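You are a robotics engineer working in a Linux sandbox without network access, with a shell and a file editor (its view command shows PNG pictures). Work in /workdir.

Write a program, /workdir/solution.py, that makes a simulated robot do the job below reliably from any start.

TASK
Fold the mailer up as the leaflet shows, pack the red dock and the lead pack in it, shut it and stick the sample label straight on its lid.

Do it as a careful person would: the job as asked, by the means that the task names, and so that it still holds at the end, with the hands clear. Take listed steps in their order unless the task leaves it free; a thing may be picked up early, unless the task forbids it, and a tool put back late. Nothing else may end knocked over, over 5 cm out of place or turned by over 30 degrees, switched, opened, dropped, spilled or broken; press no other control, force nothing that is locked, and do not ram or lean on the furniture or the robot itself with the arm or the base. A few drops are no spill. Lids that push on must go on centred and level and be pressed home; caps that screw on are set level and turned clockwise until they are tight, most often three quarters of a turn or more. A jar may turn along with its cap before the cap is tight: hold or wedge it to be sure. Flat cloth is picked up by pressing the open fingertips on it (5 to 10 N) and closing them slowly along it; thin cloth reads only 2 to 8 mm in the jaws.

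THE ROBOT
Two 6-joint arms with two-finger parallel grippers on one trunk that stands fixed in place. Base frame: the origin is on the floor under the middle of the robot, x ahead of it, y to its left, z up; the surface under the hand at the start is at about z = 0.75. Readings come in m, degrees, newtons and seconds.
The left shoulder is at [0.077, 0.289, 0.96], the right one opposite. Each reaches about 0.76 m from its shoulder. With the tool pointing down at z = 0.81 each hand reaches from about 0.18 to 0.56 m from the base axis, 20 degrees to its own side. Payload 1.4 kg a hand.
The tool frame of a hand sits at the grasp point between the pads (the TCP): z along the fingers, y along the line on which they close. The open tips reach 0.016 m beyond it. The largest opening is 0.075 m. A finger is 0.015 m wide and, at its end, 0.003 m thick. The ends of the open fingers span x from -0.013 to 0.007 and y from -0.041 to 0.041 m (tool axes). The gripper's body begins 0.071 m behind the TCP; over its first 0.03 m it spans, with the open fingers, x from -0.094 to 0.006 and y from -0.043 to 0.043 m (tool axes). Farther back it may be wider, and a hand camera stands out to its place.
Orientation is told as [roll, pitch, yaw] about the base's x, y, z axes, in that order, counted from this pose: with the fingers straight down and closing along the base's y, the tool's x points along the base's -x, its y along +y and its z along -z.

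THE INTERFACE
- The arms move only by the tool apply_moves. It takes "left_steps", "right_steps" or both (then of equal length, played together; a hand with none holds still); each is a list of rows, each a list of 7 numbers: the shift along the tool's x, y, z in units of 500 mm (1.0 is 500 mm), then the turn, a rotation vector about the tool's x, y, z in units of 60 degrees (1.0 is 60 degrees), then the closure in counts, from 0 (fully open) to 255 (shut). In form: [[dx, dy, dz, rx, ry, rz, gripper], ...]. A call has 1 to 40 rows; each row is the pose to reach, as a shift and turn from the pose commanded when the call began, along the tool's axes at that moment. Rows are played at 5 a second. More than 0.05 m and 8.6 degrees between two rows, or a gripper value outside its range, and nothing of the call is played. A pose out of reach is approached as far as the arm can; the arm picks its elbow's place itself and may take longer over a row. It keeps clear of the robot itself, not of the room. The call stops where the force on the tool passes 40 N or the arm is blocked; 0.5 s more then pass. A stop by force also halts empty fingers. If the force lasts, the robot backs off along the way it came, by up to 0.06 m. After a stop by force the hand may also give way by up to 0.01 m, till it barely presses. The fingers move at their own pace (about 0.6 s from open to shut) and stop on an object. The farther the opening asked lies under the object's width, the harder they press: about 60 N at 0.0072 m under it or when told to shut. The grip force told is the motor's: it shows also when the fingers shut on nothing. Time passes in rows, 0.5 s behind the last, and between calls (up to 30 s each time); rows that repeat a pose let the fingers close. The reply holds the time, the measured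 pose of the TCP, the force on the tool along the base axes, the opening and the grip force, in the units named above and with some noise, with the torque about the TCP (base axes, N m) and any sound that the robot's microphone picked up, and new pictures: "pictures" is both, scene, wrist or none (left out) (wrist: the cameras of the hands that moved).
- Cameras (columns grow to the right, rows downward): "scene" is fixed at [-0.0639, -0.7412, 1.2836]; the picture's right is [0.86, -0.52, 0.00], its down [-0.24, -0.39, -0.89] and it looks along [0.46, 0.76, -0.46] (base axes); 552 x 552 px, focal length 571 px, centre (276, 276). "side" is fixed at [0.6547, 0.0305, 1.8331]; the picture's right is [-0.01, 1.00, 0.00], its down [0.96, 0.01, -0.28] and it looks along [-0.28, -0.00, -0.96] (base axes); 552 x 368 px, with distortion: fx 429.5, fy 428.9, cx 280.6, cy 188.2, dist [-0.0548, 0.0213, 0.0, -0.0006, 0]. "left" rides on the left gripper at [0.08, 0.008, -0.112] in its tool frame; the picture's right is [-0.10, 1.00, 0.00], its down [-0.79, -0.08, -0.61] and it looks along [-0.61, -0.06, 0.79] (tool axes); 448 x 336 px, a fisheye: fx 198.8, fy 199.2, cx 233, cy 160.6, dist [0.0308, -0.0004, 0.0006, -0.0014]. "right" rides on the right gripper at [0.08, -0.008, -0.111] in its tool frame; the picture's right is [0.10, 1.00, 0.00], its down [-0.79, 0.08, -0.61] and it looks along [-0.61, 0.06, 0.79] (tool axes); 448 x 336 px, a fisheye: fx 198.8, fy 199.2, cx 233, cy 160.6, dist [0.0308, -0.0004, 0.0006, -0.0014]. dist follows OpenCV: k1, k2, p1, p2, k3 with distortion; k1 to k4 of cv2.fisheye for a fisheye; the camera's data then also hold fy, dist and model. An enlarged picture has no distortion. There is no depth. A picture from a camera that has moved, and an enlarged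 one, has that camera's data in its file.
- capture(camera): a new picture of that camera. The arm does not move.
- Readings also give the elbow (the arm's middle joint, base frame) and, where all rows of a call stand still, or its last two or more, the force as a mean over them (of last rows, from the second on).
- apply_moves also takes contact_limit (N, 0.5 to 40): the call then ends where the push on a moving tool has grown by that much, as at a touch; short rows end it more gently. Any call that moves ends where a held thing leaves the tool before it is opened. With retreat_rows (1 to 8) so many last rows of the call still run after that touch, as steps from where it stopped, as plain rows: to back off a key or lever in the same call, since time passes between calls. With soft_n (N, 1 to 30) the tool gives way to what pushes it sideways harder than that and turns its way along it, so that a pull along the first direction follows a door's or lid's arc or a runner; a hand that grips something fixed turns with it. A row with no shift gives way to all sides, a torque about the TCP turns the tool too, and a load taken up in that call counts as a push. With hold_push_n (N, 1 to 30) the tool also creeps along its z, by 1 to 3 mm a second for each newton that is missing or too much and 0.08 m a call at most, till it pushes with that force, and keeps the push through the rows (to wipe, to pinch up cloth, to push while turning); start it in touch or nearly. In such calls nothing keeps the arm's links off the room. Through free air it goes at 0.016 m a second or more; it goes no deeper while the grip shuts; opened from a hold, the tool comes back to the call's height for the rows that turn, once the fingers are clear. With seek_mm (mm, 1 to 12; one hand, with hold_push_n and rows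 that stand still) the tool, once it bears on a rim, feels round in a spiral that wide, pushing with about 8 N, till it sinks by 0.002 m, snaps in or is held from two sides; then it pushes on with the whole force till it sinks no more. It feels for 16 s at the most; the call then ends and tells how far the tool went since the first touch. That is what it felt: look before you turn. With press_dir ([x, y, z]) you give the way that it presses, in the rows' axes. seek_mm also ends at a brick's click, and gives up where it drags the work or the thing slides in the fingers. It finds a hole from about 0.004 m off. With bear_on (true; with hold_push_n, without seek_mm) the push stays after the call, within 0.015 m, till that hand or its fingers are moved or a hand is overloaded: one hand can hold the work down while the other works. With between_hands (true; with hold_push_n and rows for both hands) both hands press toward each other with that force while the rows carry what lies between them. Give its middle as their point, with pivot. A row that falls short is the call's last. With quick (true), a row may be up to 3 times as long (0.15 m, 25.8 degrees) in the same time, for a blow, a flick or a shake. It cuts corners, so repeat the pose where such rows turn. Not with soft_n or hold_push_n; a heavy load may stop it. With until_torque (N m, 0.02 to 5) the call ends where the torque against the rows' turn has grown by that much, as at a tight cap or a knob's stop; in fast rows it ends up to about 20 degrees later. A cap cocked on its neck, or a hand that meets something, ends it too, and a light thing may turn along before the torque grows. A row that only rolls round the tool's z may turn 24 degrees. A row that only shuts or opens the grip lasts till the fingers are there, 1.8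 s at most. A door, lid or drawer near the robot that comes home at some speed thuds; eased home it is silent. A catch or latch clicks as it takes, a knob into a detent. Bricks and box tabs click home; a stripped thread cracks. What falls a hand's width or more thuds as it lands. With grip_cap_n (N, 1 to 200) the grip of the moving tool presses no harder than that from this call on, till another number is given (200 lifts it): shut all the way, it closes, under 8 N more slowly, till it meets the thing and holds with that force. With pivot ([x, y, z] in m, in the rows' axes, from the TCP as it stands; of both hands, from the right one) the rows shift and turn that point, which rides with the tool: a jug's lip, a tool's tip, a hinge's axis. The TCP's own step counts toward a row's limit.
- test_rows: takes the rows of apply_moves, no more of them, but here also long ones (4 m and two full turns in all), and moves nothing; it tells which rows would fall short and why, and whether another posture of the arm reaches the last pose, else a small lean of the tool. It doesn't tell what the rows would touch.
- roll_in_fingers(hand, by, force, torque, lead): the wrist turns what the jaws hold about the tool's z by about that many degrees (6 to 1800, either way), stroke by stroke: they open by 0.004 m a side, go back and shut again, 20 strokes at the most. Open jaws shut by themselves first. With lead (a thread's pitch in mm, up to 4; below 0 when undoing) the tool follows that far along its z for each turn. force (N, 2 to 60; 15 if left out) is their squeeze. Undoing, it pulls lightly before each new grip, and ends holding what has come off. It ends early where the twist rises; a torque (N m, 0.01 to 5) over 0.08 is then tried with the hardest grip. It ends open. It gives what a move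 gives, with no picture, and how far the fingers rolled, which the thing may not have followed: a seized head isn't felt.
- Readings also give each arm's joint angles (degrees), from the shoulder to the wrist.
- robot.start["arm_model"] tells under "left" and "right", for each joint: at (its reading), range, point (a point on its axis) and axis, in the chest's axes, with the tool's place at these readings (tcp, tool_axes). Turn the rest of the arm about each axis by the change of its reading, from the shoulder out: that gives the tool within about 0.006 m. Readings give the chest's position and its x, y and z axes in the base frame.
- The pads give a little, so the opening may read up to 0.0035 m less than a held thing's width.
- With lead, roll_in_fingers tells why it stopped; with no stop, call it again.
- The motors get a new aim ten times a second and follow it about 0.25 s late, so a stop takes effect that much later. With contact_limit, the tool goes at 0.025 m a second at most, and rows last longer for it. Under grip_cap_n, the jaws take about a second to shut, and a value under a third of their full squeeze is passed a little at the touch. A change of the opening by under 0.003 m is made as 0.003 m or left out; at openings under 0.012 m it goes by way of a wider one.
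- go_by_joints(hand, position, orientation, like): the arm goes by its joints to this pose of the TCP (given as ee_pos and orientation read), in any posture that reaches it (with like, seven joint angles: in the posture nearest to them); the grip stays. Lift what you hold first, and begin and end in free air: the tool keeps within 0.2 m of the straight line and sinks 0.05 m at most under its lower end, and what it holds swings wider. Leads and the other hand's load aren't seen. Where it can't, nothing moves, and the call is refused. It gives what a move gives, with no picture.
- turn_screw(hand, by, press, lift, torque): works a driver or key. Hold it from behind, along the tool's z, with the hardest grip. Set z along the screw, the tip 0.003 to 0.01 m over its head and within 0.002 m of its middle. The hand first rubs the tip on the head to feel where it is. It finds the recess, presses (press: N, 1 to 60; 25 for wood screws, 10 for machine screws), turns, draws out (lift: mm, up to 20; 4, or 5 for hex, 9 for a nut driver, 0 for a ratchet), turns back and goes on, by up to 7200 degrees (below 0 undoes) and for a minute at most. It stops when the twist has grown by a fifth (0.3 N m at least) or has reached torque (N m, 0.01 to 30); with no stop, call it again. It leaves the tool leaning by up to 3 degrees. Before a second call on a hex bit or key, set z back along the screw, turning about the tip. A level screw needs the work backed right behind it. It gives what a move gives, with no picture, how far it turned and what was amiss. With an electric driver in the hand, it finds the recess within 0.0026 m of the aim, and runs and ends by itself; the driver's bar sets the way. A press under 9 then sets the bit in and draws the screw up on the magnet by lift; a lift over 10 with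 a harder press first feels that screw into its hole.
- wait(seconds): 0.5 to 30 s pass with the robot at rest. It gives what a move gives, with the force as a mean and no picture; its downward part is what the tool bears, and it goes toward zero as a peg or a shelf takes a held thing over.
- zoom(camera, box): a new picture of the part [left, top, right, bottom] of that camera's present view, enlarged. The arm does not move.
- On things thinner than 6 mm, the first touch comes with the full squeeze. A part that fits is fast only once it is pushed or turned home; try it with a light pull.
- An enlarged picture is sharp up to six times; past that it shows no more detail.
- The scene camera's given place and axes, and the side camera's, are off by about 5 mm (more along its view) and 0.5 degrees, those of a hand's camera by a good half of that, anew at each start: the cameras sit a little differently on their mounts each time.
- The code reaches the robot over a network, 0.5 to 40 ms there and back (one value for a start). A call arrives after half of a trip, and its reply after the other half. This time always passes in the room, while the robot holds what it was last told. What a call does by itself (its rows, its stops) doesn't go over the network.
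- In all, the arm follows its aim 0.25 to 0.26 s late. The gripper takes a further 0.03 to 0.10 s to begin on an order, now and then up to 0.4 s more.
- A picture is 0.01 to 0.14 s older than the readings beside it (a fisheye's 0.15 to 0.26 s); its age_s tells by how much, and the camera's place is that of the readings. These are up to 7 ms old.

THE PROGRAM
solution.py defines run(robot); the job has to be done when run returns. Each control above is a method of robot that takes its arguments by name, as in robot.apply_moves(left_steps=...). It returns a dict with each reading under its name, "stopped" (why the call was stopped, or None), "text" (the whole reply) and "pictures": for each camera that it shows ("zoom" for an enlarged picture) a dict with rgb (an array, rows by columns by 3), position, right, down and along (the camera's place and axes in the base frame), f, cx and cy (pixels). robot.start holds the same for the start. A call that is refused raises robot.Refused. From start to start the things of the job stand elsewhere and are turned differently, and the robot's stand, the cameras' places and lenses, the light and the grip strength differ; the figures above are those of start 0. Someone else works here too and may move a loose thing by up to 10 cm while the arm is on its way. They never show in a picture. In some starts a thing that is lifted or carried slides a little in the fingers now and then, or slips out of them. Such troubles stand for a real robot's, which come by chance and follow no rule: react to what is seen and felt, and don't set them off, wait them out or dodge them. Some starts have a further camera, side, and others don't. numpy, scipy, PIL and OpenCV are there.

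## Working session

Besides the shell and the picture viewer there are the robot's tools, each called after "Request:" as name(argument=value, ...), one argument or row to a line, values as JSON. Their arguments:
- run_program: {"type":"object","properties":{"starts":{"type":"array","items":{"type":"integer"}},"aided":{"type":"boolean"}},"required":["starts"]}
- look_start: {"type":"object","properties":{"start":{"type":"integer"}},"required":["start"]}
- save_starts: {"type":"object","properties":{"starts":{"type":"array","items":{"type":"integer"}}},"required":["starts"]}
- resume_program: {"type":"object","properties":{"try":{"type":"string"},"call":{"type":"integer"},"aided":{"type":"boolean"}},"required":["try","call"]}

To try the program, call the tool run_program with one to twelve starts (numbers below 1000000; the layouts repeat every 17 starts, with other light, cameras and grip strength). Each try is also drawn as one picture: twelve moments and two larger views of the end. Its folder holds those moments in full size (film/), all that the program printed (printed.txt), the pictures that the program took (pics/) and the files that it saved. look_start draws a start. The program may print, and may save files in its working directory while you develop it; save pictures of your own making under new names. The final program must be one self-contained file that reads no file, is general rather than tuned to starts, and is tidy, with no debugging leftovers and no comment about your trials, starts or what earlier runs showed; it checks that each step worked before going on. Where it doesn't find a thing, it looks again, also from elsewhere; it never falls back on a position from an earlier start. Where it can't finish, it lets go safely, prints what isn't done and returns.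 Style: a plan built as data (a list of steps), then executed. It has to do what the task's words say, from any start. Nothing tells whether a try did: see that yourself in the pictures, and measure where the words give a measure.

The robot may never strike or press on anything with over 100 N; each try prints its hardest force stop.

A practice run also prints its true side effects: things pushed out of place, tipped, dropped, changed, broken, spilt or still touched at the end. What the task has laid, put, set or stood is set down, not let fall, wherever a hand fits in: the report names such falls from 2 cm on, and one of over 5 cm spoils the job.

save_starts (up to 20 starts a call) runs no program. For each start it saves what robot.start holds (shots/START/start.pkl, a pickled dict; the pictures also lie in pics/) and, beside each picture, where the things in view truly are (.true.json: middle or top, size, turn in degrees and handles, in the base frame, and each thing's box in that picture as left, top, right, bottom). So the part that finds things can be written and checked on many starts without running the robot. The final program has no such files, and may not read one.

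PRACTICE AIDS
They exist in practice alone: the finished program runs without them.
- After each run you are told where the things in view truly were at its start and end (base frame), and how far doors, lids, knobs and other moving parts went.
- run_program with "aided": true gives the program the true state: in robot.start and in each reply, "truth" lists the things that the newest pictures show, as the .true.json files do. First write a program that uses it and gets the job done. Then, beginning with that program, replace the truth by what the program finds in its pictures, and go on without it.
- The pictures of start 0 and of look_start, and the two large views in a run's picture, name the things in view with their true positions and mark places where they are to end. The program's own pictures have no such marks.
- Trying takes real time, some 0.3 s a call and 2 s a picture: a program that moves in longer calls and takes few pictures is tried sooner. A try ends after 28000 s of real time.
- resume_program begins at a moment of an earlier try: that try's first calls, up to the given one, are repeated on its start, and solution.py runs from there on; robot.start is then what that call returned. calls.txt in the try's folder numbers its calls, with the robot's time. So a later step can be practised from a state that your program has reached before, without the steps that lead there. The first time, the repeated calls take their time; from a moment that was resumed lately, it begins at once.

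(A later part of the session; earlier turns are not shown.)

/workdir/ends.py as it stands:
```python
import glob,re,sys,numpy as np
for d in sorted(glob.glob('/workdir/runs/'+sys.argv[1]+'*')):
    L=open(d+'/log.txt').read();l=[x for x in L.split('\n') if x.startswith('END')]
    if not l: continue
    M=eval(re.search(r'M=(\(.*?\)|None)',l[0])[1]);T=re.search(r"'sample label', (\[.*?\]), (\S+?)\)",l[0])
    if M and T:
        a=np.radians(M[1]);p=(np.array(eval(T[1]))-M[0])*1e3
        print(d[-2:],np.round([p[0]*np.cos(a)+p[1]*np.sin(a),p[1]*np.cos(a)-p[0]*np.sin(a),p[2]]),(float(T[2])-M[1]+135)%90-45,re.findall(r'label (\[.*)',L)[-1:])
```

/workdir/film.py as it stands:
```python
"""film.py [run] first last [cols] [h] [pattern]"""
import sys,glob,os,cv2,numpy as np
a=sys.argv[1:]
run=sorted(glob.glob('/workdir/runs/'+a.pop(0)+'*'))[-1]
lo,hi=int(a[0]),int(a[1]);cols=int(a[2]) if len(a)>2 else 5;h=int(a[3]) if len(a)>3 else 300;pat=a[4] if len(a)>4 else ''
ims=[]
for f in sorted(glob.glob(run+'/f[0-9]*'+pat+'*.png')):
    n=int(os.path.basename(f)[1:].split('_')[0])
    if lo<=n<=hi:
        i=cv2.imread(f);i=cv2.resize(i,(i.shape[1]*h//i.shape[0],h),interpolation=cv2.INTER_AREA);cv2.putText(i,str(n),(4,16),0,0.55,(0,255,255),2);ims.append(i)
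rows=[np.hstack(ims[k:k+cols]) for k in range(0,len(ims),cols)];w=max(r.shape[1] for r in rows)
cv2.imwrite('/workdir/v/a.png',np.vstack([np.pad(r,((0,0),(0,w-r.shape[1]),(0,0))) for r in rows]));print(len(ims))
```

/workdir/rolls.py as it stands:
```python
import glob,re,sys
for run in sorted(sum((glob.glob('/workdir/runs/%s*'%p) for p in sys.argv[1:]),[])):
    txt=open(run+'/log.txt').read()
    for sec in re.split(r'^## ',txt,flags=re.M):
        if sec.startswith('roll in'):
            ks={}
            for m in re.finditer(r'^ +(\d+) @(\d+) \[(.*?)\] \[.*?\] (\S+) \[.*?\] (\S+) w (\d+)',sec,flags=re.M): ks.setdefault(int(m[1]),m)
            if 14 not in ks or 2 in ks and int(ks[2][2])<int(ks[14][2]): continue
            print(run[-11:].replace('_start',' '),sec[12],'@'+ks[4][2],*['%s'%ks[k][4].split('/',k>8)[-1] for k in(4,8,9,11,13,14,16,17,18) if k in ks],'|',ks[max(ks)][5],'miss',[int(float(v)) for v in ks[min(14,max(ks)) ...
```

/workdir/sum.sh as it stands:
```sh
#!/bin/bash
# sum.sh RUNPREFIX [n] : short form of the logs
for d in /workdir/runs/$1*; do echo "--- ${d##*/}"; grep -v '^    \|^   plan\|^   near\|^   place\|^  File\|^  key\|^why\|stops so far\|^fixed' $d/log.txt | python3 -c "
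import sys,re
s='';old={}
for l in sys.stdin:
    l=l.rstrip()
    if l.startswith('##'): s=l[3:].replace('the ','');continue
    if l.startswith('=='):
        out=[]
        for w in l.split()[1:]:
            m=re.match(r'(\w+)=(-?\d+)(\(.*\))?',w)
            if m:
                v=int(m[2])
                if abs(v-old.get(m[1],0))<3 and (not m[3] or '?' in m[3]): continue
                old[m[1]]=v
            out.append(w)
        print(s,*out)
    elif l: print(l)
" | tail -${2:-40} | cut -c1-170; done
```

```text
truly, at the start (base frame, m): mailer middle [0.453, 0.157, 0.751], turned -102.0 degrees; red dock middle [0.5, -0.262, 0.778], turned 32.0 degrees; mailer inside top [0.457, 0.157, 0.752], turned -102.0 degrees; lead pack middle [0.455, -0.181, 0.764], turned 26.0 degrees; sample label middle [0.46, 0.447, 0.825], turned -57.0 degrees; mailer right inner wall middle [0.417, -0.02, 0.751], turned to -0.0 degrees (shut 90.0, open 0.0); mailer right front ear middle [0.353, 0.075, 0.751], turned to -0.0 degrees (shut 90.0, open 0.0); mailer right wall top middle [0.423, 0.013, 0.751], turned to -0.0 degrees (shut 90.0, open 0.0); mailer left front ear middle [0.394, 0.272, 0.751], turned to -0.0 degrees (shut 90.0, open 0.0); mailer front wall middle [0.372, 0.174, 0.751], turned to 0.0 degrees (shut 90.0, open 0.0); mailer right outer wall middle [0.43, 0.047, 0.751], turned to -0.0 degrees (shut 90.0, open 0.0); mailer left outer wall middle [0.476, 0.268, 0.751], turned to -0.0 degrees (shut 90.0, open 0.0); mailer left wall top middle [0.483, 0.302, 0.751], turned to -0.0 degrees (shut 90.0, open 0.0); mailer left inner wall middle [0.489, 0.335, 0.751], turned to -0.0 degrees (shut 90.0, open 0.0); mailer right back ear middle [0.512, 0.042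, 0.751], turned to 0.0 degrees (shut 90.0, open 0.0); sample tray middle [0.478, -0.223, 0.756], turned 29.0 degrees
truly, at the end (base frame, m): mailer middle [0.394, 0.038, 0.751], turned -83.0 degrees; red dock middle [0.393, 0.065, 0.776], turned 97.0 degrees; mailer inside top [0.398, 0.039, 0.752], turned -83.0 degrees; lead pack middle [0.4, 0.014, 0.762], turned 97.0 degrees; sample label middle [0.395, 0.016, 0.814], turned -82.0 degrees; mailer left wall top middle [0.385, 0.116, 0.815], turned to 90.3 degrees (shut 90.0, open 0.0); mailer left front ear middle [0.356, 0.113, 0.782], turned to 89.5 degrees (shut 90.0, open 0.0); mailer left outer wall middle [0.385, 0.119, 0.783], turned to 89.6 degrees (shut 90.0, open 0.0); mailer left inner wall middle [0.385, 0.114, 0.784], turned to 89.1 degrees (shut 90.0, open 0.0); mailer left lid wing middle [0.387, 0.108, 0.789], turned to 96.4 degrees (shut 90.0, open 0.0); mailer left back ear middle [0.413, 0.12, 0.781], turned to 89.5 degrees (shut 90.0, open 0.0); sample tray middle [0.478, -0.223, 0.756], turned 29.0 degrees; mailer lid middle [0.395, 0.038, 0.813], turned to 91.4 degrees (shut 90.0, open 0.0); mailer right wall top middle [0.404, -0.04, 0.815], turned to 95.1 degrees (shut 90.0, open 0.0); mailer front wall middle [0.343, 0.032, 0.783], turned to 89.4 degrees (shut 90.0, open 0.0); mailer tuck flap middle [0.345, 0.032, 0.782], turned to 88.2 degrees (shut 90.0, open 0.0)
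truly, parts that move: mailer right inner wall turns from 90 (shut) to 0 (open) degrees: -0 at the start, -0 to 131.7 on the way, 84.3 at the end; mailer right front ear turns from 90 (shut) to 0 (open) degrees: -0 at the start, -8.2 to 150.8 on the way, 89.5 at the end; mailer right wall top turns from 90 (shut) to 0 (open) degrees: -0 at the start, -0.1 to 96.3 on the way, 95.1 at the end; mailer left front ear turns from 90 (shut) to 0 (open) degrees: -0 at the start, -8.2 to 151.7 on the way, 89.5 at the end; mailer front wall turns from 90 (shut) to 0 (open) degrees: 0 at the start, 0 to 142.1 on the way, 89.4 at the end; mailer right outer wall turns from 90 (shut) to 0 (open) degrees: -0 at the start, -0 to 91.3 on the way, 89.6 at the end; mailer left outer wall turns from 90 (shut) to 0 (open) degrees: -0 at the start, -0 to 90.4 on the way, 89.6 at the end; mailer left wall top turns from 90 (shut) to 0 (open) degrees: -0 at the start, -1.7 to 90.6 on the way, 90.3 at the end
While trying to lift a wing: the left hand lost its way.

start 129: the program ran to its end; ended at 1316 s after 754 calls; force stops 0; side effects: none; picture: runs/106_start129/film.png
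truly, at the start (base frame, m): mailer middle [0.288, 0.114, 0.751], turned -62.0 degrees; red dock middle [0.484, -0.221, 0.778], turned 28.0 degrees; mailer inside top [0.291, 0.116, 0.752], turned -62.0 degrees; lead pack middle [0.445, -0.137, 0.764], turned 22.0 degrees; sample label middle [0.218, 0.475, 0.825], turned -91.0 degrees; mailer left lid wing middle [0.389, 0.277, 0.751], turned to 0.0 degrees (shut 90.0, open 0.0); mailer left back ear middle [0.312, 0.241, 0.751], turned to 0.0 degrees (shut 90.0, open 0.0); mailer right inner wall middle [0.373, -0.046, 0.751], turned to -0.0 degrees (shut 90.0, open 0.0); mailer right wall top middle [0.357, -0.016, 0.751], turned to -0.0 degrees (shut 90.0, open 0.0); mailer lid middle [0.434, 0.191, 0.751], turned to -0.0 degrees (shut 90.0, open 0.0); mailer back wall middle [0.361, 0.153, 0.751], turned to -0.0 degrees (shut 90.0, open 0.0); mailer right front ear middle [0.264, -0.013, 0.751], turned to -0.0 degrees (shut 90.0, open 0.0); mailer right outer wall middle [0.341, 0.014, 0.751], turned to -0.0 degrees (shut 90.0, open 0.0); mailer left outer wall middle [0.235, 0.214, 0.751], turned to -0.0 degrees (shut 90.0, open 0.0); mailer tuck flap middle [0.503, 0.228, 0.751], turned to -0.0 degrees (shut 90.0, open 0.0); mailer left wall top middle [0.219, 0.244, 0.751], turned to -0.0 degrees (shut 90.0, open 0.0)
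truly, at the end (base frame, m): mailer middle [0.45, 0.111, 0.751], turned -108.0 degrees; red dock middle [0.461, 0.136, 0.776], turned 77.0 degrees; mailer inside top [0.454, 0.11, 0.752], turned -108.0 degrees; lead pack middle [0.441, 0.088, 0.762], turned 73.0 degrees; sample label middle [0.218, 0.475, 0.825], turned -91.0 degrees; mailer tuck flap middle [0.395, 0.129, 0.865], turned to 55.3 degrees (shut 90.0, open 0.0); mailer left lid wing middle [0.467, 0.182, 0.826], turned to 89.0 degrees (shut 90.0, open 0.0); mailer left wall top middle [0.474, 0.186, 0.815], turned to 95.5 degrees (shut 90.0, open 0.0); mailer left front ear middle [0.447, 0.195, 0.781], turned to 89.5 degrees (shut 90.0, open 0.0); mailer front wall middle [0.402, 0.127, 0.783], turned to 90.9 degrees (shut 90.0, open 0.0); label feeder middle [0.261, 0.474, 0.787], turned -91.0 degrees; mailer lid middle [0.459, 0.108, 0.845], turned to 52.3 degrees (shut 90.0, open 0.0); mailer left outer wall middle [0.474, 0.189, 0.783], turned to 89.6 degrees (shut 90.0, open 0.0); mailer left inner wall middle [0.473, 0.184, 0.783], turned to 83.8 degrees (shut 90.0, open 0.0); sample tray middle [0.465, -0.181, 0.756], turned 25.0 degrees; mailer left back ear middle [0.5, 0.178, 0.781], turned to 89.5 degrees (shut 90.0, open 0.0)
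truly, parts that move: mailer left lid wing turns from 90 (shut) to 0 (open) degrees: 0 at the start, 0 to 167.3 on the way, 89 at the end; mailer left back ear turns from 90 (shut) to 0 (open) degrees: 0 at the start, -35.6 to 141.5 on the way, 89.5 at the end; mailer right inner wall turns from 90 (shut) to 0 (open) degrees: -0 at the start, -0 to 130.4 on the way, 86.9 at the end; mailer right wall top turns from 90 (shut) to 0 (open) degrees: -0 at the start, -1.7 to 93 on the way, 92.4 at the end; mailer lid turns from 90 (shut) to 0 (open) degrees: -0 at the start, -96.8 to 87.9 on the way, 52.3 at the end; mailer back wall turns from 90 (shut) to 0 (open) degrees: -0 at the start, -0 to 152.1 on the way, 91.2 at the end; mailer right front ear turns from 90 (shut) to 0 (open) degrees: -0 at the start, -14.3 to 151.3 on the way, 89.4 at the end; mailer right outer wall turns from 90 (shut) to 0 (open) degrees: -0 at the start, -0 to 90.7 on the way, 89.6 at the end
While trying to raise the front wall: the right hand lost its way.
While trying to kink the right flap: the right hand lost its way.
While trying to pack the pack: the mailer is not as it was.
Stopped: no try to shut the lid worked. Not done: shut the lid, stick the label on, press the label down.

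start 137: the program ran to its end; ended at 1226 s after 714 calls; force stops 0; side effects: none; picture: runs/106_start137/film.png
truly, at the start (base frame, m): mailer middle [0.475, 0.033, 0.751], turned -146.0 degrees; red dock middle [0.435, -0.323, 0.778], turned 87.0 degrees; mailer inside top [0.477, 0.03, 0.752], turned -146.0 degrees; lead pack middle [0.342, -0.313, 0.764], turned 81.0 degrees; sample label middle [0.56, 0.38, 0.825], turned -138.0 degrees; mailer right front ear middle [0.346, 0.045, 0.751], turned to -0.0 degrees (shut 90.0, open 0.0); mailer front wall middle [0.429, 0.102, 0.751], turned to 0.0 degrees (shut 90.0, open 0.0); mailer right outer wall middle [0.381, -0.029, 0.751], turned to -0.0 degrees (shut 90.0, open 0.0); mailer right wall top middle [0.352, -0.049, 0.751], turned to -0.0 degrees (shut 90.0, open 0.0); mailer right inner wall middle [0.324, -0.067, 0.751], turned to -0.0 degrees (shut 90.0, open 0.0); mailer left front ear middle [0.513, 0.157, 0.751], turned to -0.0 degrees (shut 90.0, open 0.0); mailer right back ear middle [0.436, -0.09, 0.751], turned to 0.0 degrees (shut 90.0, open 0.0); sample tray middle [0.39, -0.318, 0.756], turned 84.0 degrees; mailer back wall middle [0.521, -0.036, 0.751], turned to -0.0 degrees (shut 90.0, open 0.0); mailer left outer wall middle [0.568, 0.096, 0.751], turned to -0.0 degrees (shut 90.0, open 0.0); mailer right lid wing middle [0.487, -0.158, 0.751], turned to 0.0 degrees (shut 90.0, open 0.0)
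truly, at the end (base frame, m): mailer middle [0.43, -0.009, 0.751], turned -123.0 degrees; mailer inside top [0.434, -0.011, 0.752], turned -123.0 degrees; sample label middle [0.418, -0.032, 0.814], turned -124.0 degrees; sample tray middle [0.391, -0.318, 0.756], turned 84.0 degrees; mailer right wall top middle [0.387, -0.074, 0.815], turned to 91.1 degrees (shut 90.0, open 0.0); mailer right outer wall middle [0.386, -0.076, 0.783], turned to 89.6 degrees (shut 90.0, open 0.0); mailer right inner wall middle [0.389, -0.072, 0.784], turned to 88.3 degrees (shut 90.0, open 0.0); mailer right lid wing middle [0.392, -0.068, 0.789], turned to 95.2 degrees (shut 90.0, open 0.0); mailer right front ear middle [0.363, -0.058, 0.782], turned to 89.5 degrees (shut 90.0, open 0.0); mailer left front ear middle [0.45, 0.073, 0.782], turned to 89.5 degrees (shut 90.0, open 0.0); mailer lid middle [0.431, -0.009, 0.813], turned to 91.5 degrees (shut 90.0, open 0.0); mailer left wall top middle [0.474, 0.057, 0.815], turned to 94.7 degrees (shut 90.0, open 0.0); mailer front wall middle [0.388, 0.02, 0.783], turned to 89.4 degrees (shut 90.0, open 0.0); mailer tuck flap middle [0.389, 0.018, 0.782], turned to 88.1 degrees (shut 90.0, open 0.0); mailer back wall middle [0.473, -0.037, 0.783], turned to 90.9 degrees (shut 90.0, open 0.0); mailer left outer wall middle [0.475, 0.059, 0.783], turned to 89.6 degrees (shut 90.0, open 0.0)
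truly, parts that move: mailer right front ear turns from 90 (shut) to 0 (open) degrees: -0 at the start, -27.7 to 151.6 on the way, 89.5 at the end; mailer front wall turns from 90 (shut) to 0 (open) degrees: 0 at the start, 0 to 149.6 on the way, 89.4 at the end; mailer right outer wall turns from 90 (shut) to 0 (open) degrees: -0 at the start, -0 to 90.4 on the way, 89.6 at the end; mailer right wall top turns from 90 (shut) to 0 (open) degrees: -0 at the start, -1.6 to 91.4 on the way, 91.1 at the end; mailer right inner wall turns from 90 (shut) to 0 (open) degrees: -0 at the start, -0 to 132.9 on the way, 88.3 at the end; mailer left front ear turns from 90 (shut) to 0 (open) degrees: -0 at the start, -27.7 to 148 on the way, 89.5 at the end; mailer right back ear turns from 90 (shut) to 0 (open) degrees: 0 at the start, -27.7 to 148.3 on the way, 89.5 at the end; mailer back wall turns from 90 (shut) to 0 (open) degrees: -0 at the start, -0 to 150.5 on the way, 90.9 at the end
While trying to raise the front wall: the left hand lost its way.
While trying to raise the front wall: the left hand lost its way.
While trying to pack the pack: the pack is not in the hand.

start 125: the program ran to its end; ended at 1376 s after 772 calls; force stops 0; side effects: none; picture: runs/106_start125/film.png
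truly, at the start (base frame, m): mailer middle [0.362, 0.04, 0.751], turned -59.0 degrees; red dock middle [0.366, -0.193, 0.778], turned -153.0 degrees; mailer inside top [0.366, 0.042, 0.752], turned -59.0 degrees; lead pack middle [0.404, -0.278, 0.764], turned -159.0 degrees; sample label middle [0.334, 0.44, 0.825], turned -112.0 degrees; mailer left outer wall middle [0.304, 0.136, 0.751], turned to -0.0 degrees (shut 90.0, open 0.0); mailer left wall top middle [0.287, 0.166, 0.751], turned to -0.0 degrees (shut 90.0, open 0.0); mailer left inner wall middle [0.269, 0.195, 0.751], turned to -0.0 degrees (shut 90.0, open 0.0); mailer left back ear middle [0.38, 0.168, 0.751], turned to 0.0 degrees (shut 90.0, open 0.0); mailer left front ear middle [0.241, 0.084, 0.751], turned to -0.0 degrees (shut 90.0, open 0.0); mailer back wall middle [0.434, 0.082, 0.751], turned to -0.0 degrees (shut 90.0, open 0.0); mailer front wall middle [0.292, -0.003, 0.751], turned to 0.0 degrees (shut 90.0, open 0.0); mailer left lid wing middle [0.455, 0.207, 0.751], turned to 0.0 degrees (shut 90.0, open 0.0); mailer right front ear middle [0.345, -0.089, 0.751], turned to -0.0 degrees (shut 90.0, open 0.0); sample tray middle [0.384, -0.234, 0.756], turned -156.0 degrees; mailer lid middle [0.504, 0.124, 0.751], turned to -0.0 degrees (shut 90.0, open 0.0)
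truly, at the end (base frame, m): mailer middle [0.4, 0.002, 0.751], turned -113.0 degrees; red dock middle [0.416, 0.024, 0.776], turned -115.0 degrees; mailer inside top [0.404, 0.0, 0.752], turned -113.0 degrees; lead pack middle [0.394, -0.024, 0.762], turned -113.0 degrees; sample label middle [0.392, -0.012, 0.814], turned -113.0 degrees; sample tray middle [0.384, -0.234, 0.756], turned -156.0 degrees; label feeder middle [0.374, 0.424, 0.787], turned -112.0 degrees; mailer right wall top middle [0.37, -0.071, 0.815], turned to 90.5 degrees (shut 90.0, open 0.0); mailer left wall top middle [0.431, 0.074, 0.815], turned to 95.1 degrees (shut 90.0, open 0.0); mailer left front ear middle [0.404, 0.085, 0.782], turned to 89.5 degrees (shut 90.0, open 0.0); mailer right outer wall middle [0.369, -0.073, 0.783], turned to 89.6 degrees (shut 90.0, open 0.0); mailer right lid wing middle [0.373, -0.066, 0.789], turned to 89.1 degrees (shut 90.0, open 0.0); mailer right inner wall middle [0.371, -0.068, 0.784], turned to 88.9 degrees (shut 90.0, open 0.0); mailer left outer wall middle [0.432, 0.076, 0.783], turned to 89.6 degrees (shut 90.0, open 0.0); mailer right front ear middle [0.343, -0.06, 0.782], turned to 89.4 degrees (shut 90.0, open 0.0); mailer left lid wing middle [0.428, 0.066, 0.789], turned to 95.0 degrees (shut 90.0, open 0.0)
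truly, parts that move: mailer left outer wall turns from 90 (shut) to 0 (open) degrees: -0 at the start, -0 to 90.4 on the way, 89.6 at the end; mailer left wall top turns from 90 (shut) to 0 (open) degrees: -0 at the start, -0 to 96.3 on the way, 95.1 at the end; mailer left inner wall turns from 90 (shut) to 0 (open) degrees: -0 at the start, -0 to 137.6 on the way, 84.2 at the end; mailer left back ear turns from 90 (shut) to 0 (open) degrees: 0 at the start, -27.7 to 158.4 on the way, 89.5 at the end; mailer left front ear turns from 90 (shut) to 0 (open) degrees: -0 at the start, -62.2 to 146.7 on the way, 89.5 at the end; mailer back wall turns from 90 (shut) to 0 (open) degrees: -0 at the start, -0 to 150.5 on the way, 90.9 at the end; mailer front wall turns from 90 (shut) to 0 (open) degrees: 0 at the start, 0 to 158.7 on the way, 89.4 at the end; mailer left lid wing turns from 90 (shut) to 0 (open) degrees: 0 at the start, 0 to 164.2 on the way, 95 at the end
While trying to lift a wing: the left hand lost its way.
While trying to fold in the right front ear: the right hand lost its way.
While trying to kink the left flap: the left hand lost its way.
```

```bash
cd /workdir; python3 rolls.py 106 | cut -c1-150 | tail -30; python3 ends.py 106; ./sum.sh 106_start129 16
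```

```text
06 111 r @301 12/8/43 82/12/58 13/64 11/107 28/131 54/126 55/124 57/123 59/121 | 89/80/1/33 miss [4, -7, 2] CLICK again  
06 111 l @396 12/10/43 90/11/45 15/62 13/106 20/139 53/126 55/124 60/120 70/110 | 91/88/1/33 miss [4, 3, 1] CLICK   
06 125 r @340 11/7/48 73/12/74 11/73 12/112 28/131 53/126 55/124 56/124 58/122 | 88/81/55/-1 miss [3, -4, 3] CLICK again  
06 125 l @455 11/13/41 90/14/42 18/62 17/98 24/138 54/126 55/124 60/120 68/112 | 90/90/56/-1 miss [5, 0, 2] CLICK again  
06 126 r @285 11/10/42 90/11/43 16/60 15/98 25/132 53/126 55/124 58/122 62/118 | 85/81/42/0 miss [3, -3, 2] CLICK again  
06 126 l @385 13/10/39 89/12/45 18/64 16/103 19/140 53/126 55/124 59/121 68/112 | 90/88/42/0 miss [4, 4, -1] CLICK again  
06 127 r @377 13/9/40 90/11/45 18/66 16/101 31/129 51/128 54/126 52/127 52/127 | 88/79/0/36 miss [2, -4, 0] CLICK again  
06 127 l @459 -0/13/50 81/12/59 14/65 11/107 18/140 53/126 55/125 59/121 67/113 | 91/91/0/36 miss [6, 6, 1] CLICK again  
06 129 r @354 14/13/35 90/16/38 24/49 24/92 27/130 53/127 55/125 55/124 56/124 | 87/80/38/0 miss [5, -5, 2] CLICK again  
06 129 l @440 14/10/38 90/12/43 18/61 16/104 19/139 54/126 55/124 58/122 65/115 | 91/88/38/0 miss [3, 4, 0] CLICK again  
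06 130 r @358 10/12/42 91/13/40 23/57 22/94 29/130 53/126 55/124 56/124 58/122 | 84/80/0/40 miss [2, -3, -1] CLICK again  
06 130 l @472 6/12/46 90/11/42 17/56 15/97 17/140 54/126 55/124 63/117 71/109 | 90/88/0/40 miss [4, 5, 0] CLICK   
06 134 r @323 11/11/42 90/13/43 23/58 22/98 29/132 54/126 56/124 62/117 67/113 | 87/81/1/39 miss [3, -4, 1] CLICK again  
06 134 l @408 12/12/40 90/17/43 22/55 20/97 22/138 53/126 55/124 66/114 90/91 | 90/88/1/39 miss [5, 2, -1] CLICK   
06 137 r @303 11/8/43 86/11/52 14/69 12/108 28/132 54/126 56/124 60/120 64/116 | 90/81/0/35 miss [5, -4, 0] CLICK again  
06 137 l @375 12/7/44 80/12/61 12/66 12/108 21/138 53/126 55/124 59/121 68/112 | 90/88/0/35 miss [4, 5, 2] CLICK again  
106 63 r @326 12/9/44 89/10/46 15/60 11/106 28/130 53/127 55/125 55/125 55/124 | 86/80/40/1 miss [6, -4, -2] CLICK again  
106 63 l @413 13/7/44 84/11/54 14/66 11/109 22/138 54/126 56/124 74/107 90/90 | 90/88/40/1 miss [2, 7, 2] CLICK   
106 65 r @299 11/11/42 90/12/42 20/54 19/96 26/132 54/126 55/124 57/122 60/120 | 87/80/0/39 miss [6, -3, 0] CLICK again  
106 65 l @364 12/7/43 82/11/56 14/67 11/109 20/139 53/126 55/124 60/119 67/113 | 90/88/0/39 miss [5, 9, 1] CLICK again  
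106 70 r @307 14/10/37 90/13/41 19/61 18/98 30/130 54/126 55/124 57/123 61/119 | 84/80/1/38 miss [4, -5, 2] CLICK again  
106 70 l @393 12/7/45 80/12/62 13/66 10/116 24/137 53/126 55/124 59/121 69/111 | 90/88/1/38 miss [3, 4, 1] CLICK again  
106 90 r @362 13/7/47 78/12/62 11/64 12/104 26/132 54/126 55/124 56/123 57/123 | 89/80/41/1 miss [7, -4, 0] CLICK again  
106 90 l @442 10/12/43 90/13/42 17/59 15/102 21/139 54/126 56/124 64/116 75/105 | 90/90/41/1 miss [3, 4, 2] CLICK   
11 [ -1. -22.  63.] 1.0 ['[ 1.3 -1.5 -1.6 -0.2 -2.2 -0.1]']
25 [ -2. -16.  63.] 0.0 ['[ 9.2  6.3 -2.7 -0.2 -2.  -0.3]']
26 [ -2. -22.  63.] 1.0 ['[ 4.3  0.4 -1.3 -0.5 -2.2  1.2]']
27 [  2. -22.  63.] 0.0 ['[ 5.3  0.3 -3.1 -0.2 -1.7 -0.5]']
29 [-333.  274.   74.] 17.0 []
30 [ -2. -22.  63.] 0.0 ['[ 1.6 -1.8 -2.9 -0.1 -1.8 -0.2]']
34 [ -4. -22.  63.] 0.0 ['[ 1.6 -7.  -2.9 -0.4 -2.   0.4]']
37 [  2. -26.  63.] -1.0 ['[ 4.6 -6.2 -2.3 -0.2 -2.3 -0.2]']
63 [  0. -20.  63.] 0.0 ['[ 4.4  0.4 -0.4 -0.2 -2.   0.5]']
65 [ -0. -17.  63.] 0.0 ['[ 1.4  3.6 -1.7 -0.4 -2.1 -0.5]']
70 [  3. -19.  63.] 0.0 ['[ 8.2 -0.9 -1.4  0.1 -2.5 -0.5]']
--- 106_start129
   close [-1.4 -2.7] -1.9
   load 38.9 21.7
   load 38.9 21.5
pack dock @638 t1114 q0.77/1 IR=90(87) WL=74(79) M 389 114 12
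   find pack 2.9
   inside pack [  9.4 -17.8] -1.2
   find dock 0.2
   inside dock [10.5 31.7] 3.6
place mailer for label @651 t1145 q0.77/1 IR=90(87) WL=80 M 378 134 -5
place mailer for label @656 t1157 q0.77/1 IR=90(87) M 378 134 -5
stand lid up @673 t1187 q0.76/1 IL=90(84) IR=90(87) lid=9 TL=90(97) tuck=64 M 365 130 -13
shut lid @693 t1224 q0.78/1 IL=90(84) IR=90(87) lid=40(60?) TL=90(96) WL=92(89) M 387 127 -12
shut lid @722 t1265 q0.76/1 IL=90(84) IR=90(87) lid=54(88?) TL=90(96) tuck=53 WL=92(89) WR=100(96) M 416 119 -13
shut lid @751 t1307 q0.78/1 IL=90(84) IR=90(87) TL=90(96) WL=92(89) WR=102(96) M 445 108 -18
GIVEN UP no try to shut the lid worked
END BEL=90 front=91 FEL=90 IL=84 lid=52 OL=90 TL=96 tuck=55 WL=89 M=([0.45, 0.111, 0.751], -18.0, 0) [('sample label', [0.218, 0.475, 0.825], -91.0), ('label feeder', [0.
```

```bash
cd /workdir && cat src/j_lid.py
```

```text
# ---------------------------------------------------------------- the lid
def bend_tuck(rig, peak=112):
    """The tuck is left well short of square: its spring against the front wall is what keeps the lid shut."""
    room = rig.room
    moments = [({'tuck': a, 'lid': min(room.folds['lid'], -0.52 * a)}, np.interp(a, [0, 25, 140], [0, 1.2, 2.4]), -EZ)
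               for a in np.linspace(room.folds['tuck'], peak, 7)[1:]]
    ending = [{'tuck': 96, 'lid': -52}, {'tuck': 82, 'lid': -34}, {'tuck': 68, 'lid': -17}, {'tuck': 66, 'lid': -34}]
    perform_alone(rig, [stroke for arm in rig.arms.values() for stroke in
                        pinching(arm, room, 'tuck', mm(247, arm.s * 46, 0.8), -arm.s * EY, moments, -15 * arm.s, ending)], dwell=8)


def bend_wing(rig, side, peak=86):
    room, s, wing = rig.room, SIDE[side], 'wing ' + side
    first = max(room.folds[wing], 18)
    moments = [({wing: a}, 0, panel_pose(room, 'lid')[:3, 2]) for a in np.linspace(first, peak, 4)[1:]]
    strokes = pinching(rig.arms[side], room, wing, mm(170, s * 106, 0.8), -s * EY, moments, -15 * s, None, {wing: first}, 0.056)
    perform(rig, strokes, holding(rig, (0, 20), (10, 15), 16), dwell=3)


def crease_wing(rig, side, peak=165):
    """One fingertip pushes the wing over while the other finger passes behind the lid and backs it."""
    room, s, arm, wing, strokes = rig.room, SIDE[side], rig.arms[side], 'wing ' + side, []
    rest, lid = room.folds[wing], panel_pose(room, 'lid')
    corner = apply(lid, mm(170, s * (WING_Y + 1), 0))
    for camera in (EX, -EX):
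        axes = lid[:3, :3] @ rot(s * EX, 20) @ pointing(rot(EZ, -15 * s) @ (-s * EY), camera)
        finger = np.sign(axes[:, 1] @ lid[:3, 2])

        def at(angle, r, slack, push=0.0, fold=None, **more):
            face = on_face(room, wing, mm(170, s * (WING_Y + r), 0), {wing: angle})
            span = finger * axes[:, 1] @ (face['point'] - corner)
            return key(axes=axes, opening=span + slack / 1000, push=-s * push * EY, folds={wing: fold or angle}, finger=finger, half=PAD, **face, **more)
        work = [at(a, r, slack, push, ways=EY) for a, r, slack, push in
                [(58, 42, 24, 1), (78, 41, 20, 1.8), (98, 40, 14, 2.4), (118, 38, 4, 2.6), (142, 37, 0, 2), (peak, 36, 0, 0.5)] if a > rest + 5]
        parts = ([at(min(rest - 12, 68), 42, 30, fold=rest, back=back) for back in (0.06, 0.015)], [], work,
                 [at(125, 37, 4), at(75, 38, 16, fold=92), at(72, 38, 16, fold=92, back=0.04, step=0.014)])
        strokes.append(Stroke(arm, room.M, parts, ([12 * axes[:, 1]], ()), (wing, 'lid'), reach=0.07))
    perform(rig, strokes, holding(rig, (15, 10), (8, 15)), dwell=4)


def across_lid(camera, lean):
    """Axes of a hand that closes from front to back, and which of its fingers is the rear one."""
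    axes = pointing(rot(-EY, lean) @ -EZ, camera)
    return axes, np.sign(axes[0, 1])


def steadying(rig):
    """The other hand's fingers lie across the side wall on its side during a stroke."""
    def hold(stroke):
        arm = rig.other(stroke.arm)
        return best_of([bearing(stroke, arm, mm(-30, arm.s * 70, 64), pointing([0.3, -0.85 * arm.s, -0.5], camera), 13, np.diag([7, 12, 12]))
                        for camera in (EX, -EX)], rig.room)
    return hold


def standing(arm, room, peak=36):
    """The hand comes under the lid from the side and pushes it over."""
    return pressing(arm, room, 'lid', lambda _: mm(190, arm.s * 40, 0), peak, 2.0,
                    lambda angle: pointing([0.15, -0.85 * arm.s, np.interp(angle, [-60, 10], [-0.4, -0.8])], -EX), freedom=0.3, beside=['wing ' + arm.hand])


def stand_lid(rig):
    perform(rig, [standing(arm, rig.room) for arm in rig.arms.values()], steadying(rig), dwell=4)


SHUT_LID = dict.fromkeys(('lid', 'tuck', 'wing left', 'wing right'), 90.0)
# Shutting the lid: its angle, how far the hand leans toward the robot, and how far it lags behind the lid's arc (mm).
SHUTTING = [(12, 0, 0), (24, 4, 1), (38, 17, 4), (50, 29, 8), (57, 35, 11), (62, 37, 12)]


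def shutting(arm, room, camera):
    """The open jaws ride on the lid's front corner: one fingertip keeps the tuck in against the wings, the other finger brings the lid down.

    Lagging keeps the corner deep between the fingers. A lid that lies too low for the tuck to pass the wall is first led back up;
    one whose tuck is in already is only pressed home."""
    lid, tuck = room.folds['lid'], room.folds['tuck']
    angles, leans, lags = np.array(SHUTTING).T

    def lagging(a, t):
        moved = shift(mm(np.interp(a, angles, lags) - np.interp(min(lid, 38), angles, lags), 0, 0))
        return dict(moved=moved, folds={'lid': a, 'tuck': t, 'floor': moved})

    def astride(a, t, opening=None, **more):
        folds, (axes, rear) = {'lid': a, 'tuck': t}, across_lid(camera, np.interp(a, angles, leans))
        face, across = on_face(room, 'tuck', mm(TUCK_X + 38, arm.s * 20, 0), folds), rear * axes[:, 1]
        T = panel_pose(room, 'lid', folds)
        to_corner = apply(T, mm(TUCK_X, 0, 0)) - face['point']
        span = to_corner @ across if a < 0 else to_corner @ T[:3, 2] / (across @ T[:3, 2])
        return key(axes=axes, opening=opening or min(span, OPEN), finger=-rear, half=PAD, **face, **more)

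    def on_lid(a, lean, opening, push, **more):
        axes, rear = across_lid(camera, lean)
        point = apply(panel_pose(room, 'lid', {'lid': a}), mm(186, arm.s * 20, 0))
        return key(point, axes, opening, -push * EZ, finger=rear, half=NO_PUSH, **lagging(a, np.interp(a, [65, 90], [108, 90])), **more)
    first = min(lid, 38)
    work = [astride(first, 108, 0.052, **lagging(first, 108))]
    work += [astride(a, 114, ways=[EX, EZ], **lagging(a, 114)) for a in (first, *angles[angles > first + 4])]
    work += [on_lid(67, 12, 0.04, 1.5, step=0.003), on_lid(75, 10, OPEN, 2, step=0.004), on_lid(83, 12, OPEN, 2)]
    work += [on_lid(90, 14, OPEN, push, step=0.004) for push in (5, 12)]
    if lid > 72:
        parts = [on_lid(75, 10, OPEN, 0, back=back) for back in (0.06, 0.025)], [], work[-3:]
    else:
        parts = [astride(lid, tuck - 12, 0.06, back=back) for back in (0.04, 0.008)], [astride(lid, tuck + 4, 0.06)], work
    leaving = [on_lid(90, 14, OPEN, 0), dict(on_lid(90, 14, OPEN, 0, back=0.12, step=0.016), folds={'lid': 45, 'tuck': 88})]
    stroke = Stroke(arm, room.M, (*parts, leaving), ([-12 * arm.s * EX], ()), ('lid', 'tuck', 'front'), [mm(0, 8, 0)], 0.06, 0.33)
    stroke.x[0] = 1.6
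    return stroke


def shut_lid(rig):
    perform_alone(rig, [shutting(arm, rig.room, camera) for arm in rig.arms.values() for camera in (EY, -EY)], dwell=12)
```

```bash
cd /workdir && awk '/## place the mailer for packing/{f=1} f' runs/106_start129/log.txt | grep -v "offset" | cut -c1-165 | sed -e 's/back=90 BEL=90 BER=90 front=90 FEL=90 FER=90//' | head -110
```

```text
## place the mailer for packing
   place 1.6 423.1 0.16 [0.376 0.104] -1
   plan left 0.0 [0.]
   near 0.75 [-0.2 -0.2  3.4] [0.3 0.8 0.1]
     6 @574 [-3.  7. -1.] [0. 0.] -99 [] 90/90/98/96 w 2 0
     7 @575 [-2.  1. -0.] [-0.1  0.9] -99 [] 90/90/98/96 w 2 0
== @580 t1033 q0.81/1  IL=90 IR=90(87) lid=-59 OL=90 OR=90 TL=90 TR=90 tuck=67 WL=97 WR=97 M 376 99 -1
## place the mailer for packing
   place 1.5 0.8 0.16 [0.379 0.101] 3
== @585 t1037 q0.82/1  IL=90 IR=90(87) lid=-59 OL=90 OR=90 TL=90 TR=90 tuck=67 WL=98 WR=99(96) M 377 100 -1
## pack the pack
   plan left 26 0.0 [0.]
   find pack 2.4
   close [-0.1 -0.6] 0.1
   load 35.1 14.0
   plan left 0.16 [-0.6]
   load 35.1 14.6
   near 0.25 [ -5.9 -12.4   1.4] [ 0.3  0.9 -1.9]
TROUBLE the mailer is not as it was
== @601 t1063 q0.80/1  IL=90 IR=90(87) lid=-59 OL=90 OR=90 TL=90 TR=90 tuck=66 WL=78 WR=96 M 390 114 12
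   find dock 1.2
## pack the pack
   plan left 0.16 [-0.6]
   load 35.1 14.3
   near 0.81 [-1.4 -2.5  2.6] [0.1 0.1 0. ]
     3 @609 [ 1. -1. -1.] []  [] 90/90/79/96 w 35 26
== @616 t1080 q0.79/1  IL=90 IR=90(87) lid=-58 OL=90 OR=90 TL=90 TR=90 tuck=67 WL=76(79) WR=96 M 388 114 12
   find pack 2.9
   inside pack [ 10.4 -18. ] -0.3
   find dock 3.8
## pack the dock
   plan right 26 0.0 [0.]
   find dock 0.1
   close [-1.4 -2.7] -1.9
   load 38.9 21.7
   plan right 0.0 [0.]
   load 38.9 21.5
   near 0.78 [-4.9 -1.9  3.1] [-0.3 -0.4 -0.3]
     3 @631 [ 0. -1. -6.] []  [] 90/90/79/96 w 39 30
== @638 t1114 q0.77/1  IL=90 IR=90(87) lid=-59 OL=90 OR=90 TL=90 TR=90 tuck=67 WL=74(79) WR=96 M 389 114 12
   find pack 2.9
   inside pack [  9.4 -17.8] -1.2
   find dock 0.2
   inside dock [10.5 31.7] 3.6
## place the mailer for the label
   place 3.4 1.5 2.12 [0.376 0.133] -6
   plan left 0.0 [0.]
   near 0.62 [-2.4 -0.   3.8] [-1.   1.3 -0.9]
     6 @645 [3. 2. 1.] [0. 0.] -99 [] 90/90/79/96 w 2 0
     7 @646 [ 0. -1.  1.] [0.4 0.4] -99 [] 90/90/79/96 w 2 0
== @651 t1145 q0.77/1  IL=90 IR=90(87) lid=-58 OL=90 OR=90 TL=90 TR=90 tuck=67 WL=80 WR=98 M 378 134 -5
## place the mailer for the label
   place 3.0 3.2 0.1 [0.382 0.019] -23
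== @656 t1157 q0.77/1  IL=90 IR=90(87) lid=-58 OL=90 OR=90 TL=90 TR=90 tuck=67 WL=78 WR=97 M 378 134 -5
## stand the lid up
   plan right 0 0.28 [ 1.7 -0.6 -0.3  1.8  1.1  1.1] 0.0 [0. 0. 0.]
   near 0.7 [ 2.4 -2.8  1.2] [-0.  -0.4  0.4]
     3 @661 [ 3. -0.  7.] [0.] -36 [-40] 90/90/79/96 w 0 0
     4 @662 [ 6. -0.  8.] [0.2] -17 [-21] 90/90/79/96 w 0 0
     5 @663 [ 3. -0.  9.] [-0.1] -0 [-2] 90/90/79/96 w 0 0
     6 @664 [ 4. -1.  6.] [-0.5] 20 [17] 90/90/79/96 w 0 0
     7 @665 [-9. -1. -6.] [-1.2] 22 [36] 90/90/78/96 w 0 0
     7 @666 [-2.  0. -0.] [0.5] 22 [36] 90/90/77/96 w 0 0
== @673 t1187 q0.76/1  IL=90(84) IR=90(87) lid=9 OL=90 OR=90 TL=90(97) TR=90 tuck=64 WL=80 WR=94 M 365 130 -13
## shut the lid
   plan left 0.26 [ 1.2 -0.2]
   near 0.7 [-0.2 -1.   0.1] [ 0.1  0.3 -0.3]
     3 @678 [ 3. -0. -1.] [] 9/103/-99 [9, 108] 90/91/79/96 w 52 52
     4 @680 [3. 1. 2.] [0. 0.] 11/112/-99 [9, 114] 90/90/79/96 w 36 36
     5 @682 [ 0.  1. -2.] [0.3 0.4] 23/112/-99 [24, 114] 90/90/79/96 w 39 38
     6 @684 [ -7.   2. -15.] [ 0.4 -0.2] 24/114/-99 [38, 114] 90/90/79/96 w 37 38
     7 @686 [-12.   2. -30.] [ 1.8 -4.8] 25/114/-99 [50, 114] 90/90/80/96 w 39 38
== @693 t1224 q0.78/1  IL=90(84) IR=90(87) lid=40(60?) OL=90 OR=90 TL=90(96) TR=90 tuck=65 WL=92(89) WR=96 M 387 127 -12
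## shut the lid
   plan left 0.0 [-0.  0.]
   near 0.63 [-0.7 -3.4  1.5] [ 0.1  0.  -0.7]
     3 @697 [ 9. -1.  5.] [] 43/100/-99 [38, 108] 90/90/89/96 w 52 52
     4 @699 [ 4. -1.  3.] [0. 0.] 46/106/-99 [38, 114] 90/90/89/96 w 38 38
     5 @701 [ 4. -1.  2.] [0.2 0.5] 58/96/-99 [50, 114] 90/90/89/96 w 38 38
     6 @703 [ 3. -1.  1.] [1.1 0.1] 65/92/-99 [57, 114] 90/90/89/96 w 38 39
     7 @705 [-2.  0.  0.] [ 1.7 -0.3] 69/93/-99 [62, 114] 90/90/89/96 w 38 40
     8 @707 [1. 1. 4.] [] 74/68/-99 [67, 107] 90/90/89/96 w 41 40
     9 @709 [-0.  1.  4.] [] 81/68/-99 [75, 101] 90/90/89/96 w 75 75
     10 @711 [1. 1. 2.] [] 86/62/-99 [83, 95] 90/90/89/96 w 75 75
     11 @713 [ 0. -0. -3.] [] 88/51/-99 [90, 90] 91/90/89/96 w 75 75
     12 @715 [ 1. -0. -2.] [] 88/45/-99 [90, 90] 91/90/89/96 w 75 75
== @722 t1265 q0.76/1  IL=90(84) IR=90(87) lid=54(88?) OL=90 OR=90 TL=90(96) TR=90 tuck=53 WL=92(89) WR=100(96) M 416 119
## shut the lid
   plan left 0.0 [-0. -0.]
   near 0.66 [ 1.7 -1.1  2.7] [-0.3  0.8 -0.5]
     3 @726 [2. 1. 3.] [] 53/73/-99 [38, 108] 91/90/89/96 w 51 52
     4 @728 [4. 1. 3.] [0. 0.] 54/78/-99 [38, 114] 91/90/89/96 w 38 38
     5 @730 [ 6. -0.  5.] [0.2 0.4] 63/80/-99 [50, 114] 91/90/89/96 w 38 38
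     6 @732 [ 0. -1. -1.] [0.5 0.9] 66/83/-99 [57, 114] 91/90/89/96 w 38 39
     7 @734 [-3.  1. -1.] [0.8 0.5] 71/78/-99 [62, 114] 91/90/89/96 w 38 40
     8 @736 [-1. -1.  3.] [] 75/68/-99 [67, 107] 91/90/89/96 w 41 40
     9 @738 [ 0. -2.  4.] [] 81/68/-99 [75, 101] 91/90/89/96 w 75 75
     10 @740 [ 4. -2.  3.] [] 87/62/-99 [83, 95] 91/90/89/96 w 75 75
     11 @742 [ 3. -3. -3.] [] 88/48/-99 [90, 90] 91/90/89/96 w 74 75
     12 @744 [ 4. -3. -2.] [] 88/42/-99 [90, 90] 91/90/89/96 w 75 75
== @751 t1307 q0.78/1  IL=90(84) IR=90(87) lid=54(88?) OL=90 OR=90 TL=90(96) TR=90 tuck=54 WL=92(89) WR=102(96) M 445 108
GIVEN UP no try to shut the lid worked
END BEL=90 front=91 FEL=90 IL=84 lid=52 OL=90 TL=96 tuck=55 WL=89 M=([0.45, 0.111, 0.751], -18.0, 0) [('sample label', [0.218, 0.475, 0.825], -91.0), ('label feeder'
```

```bash
cd /workdir && rm -f v/a.png; python3 film.py 106_start129 674 722 5 260 scene; ls runs/106_start129 | head -80 | tr '\n' ' '
```

```text
15
auto.pkl calls.txt close_588.pkl close_604.pkl close_619.pkl close_622.pkl close_641.pkl f322_scene.png f324_scene.png f354_scene.png f356_scene.png f358_scene.png f360_scene.png f362_scene.png f364_scene.png f366_scene.png f368_scene.png f370_scene.png f372_scene.png f374_scene.png f376_scene.png f378_scene.png f380_scene.png f382_scene.png f389_scene.png f678_scene.png f680_scene.png f682_scene.png f684_scene.png f686_scene.png f697_scene.png f699_scene.png f701_scene.png f703_scene.png f705_scene.png f707_scene.png f709_scene.png f711_scene.png f713_scene.png f715_scene.png f726_scene.png f728_scene.png f730_scene.png f732_scene.png f734_scene.png f736_scene.png f738_scene.png f740_scene.png f742_scene.png f744_scene.png film film.png log.txt look_056.pkl look_075.pkl look_094.pkl look_105.pkl look_131.pkl look_149.pkl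 look_167.pkl look_188.pkl look_206.pkl look_224.pkl look_242.pkl look_261.pkl look_278.pkl look_295.pkl look_305.pkl look_316.pkl look_329.pkl look_349.pkl look_397.pkl look_414.pkl look_425.pkl look_462.pkl look_474.pkl look_491.pkl look_501.pkl look_520.pkl look_536.pkl 
```

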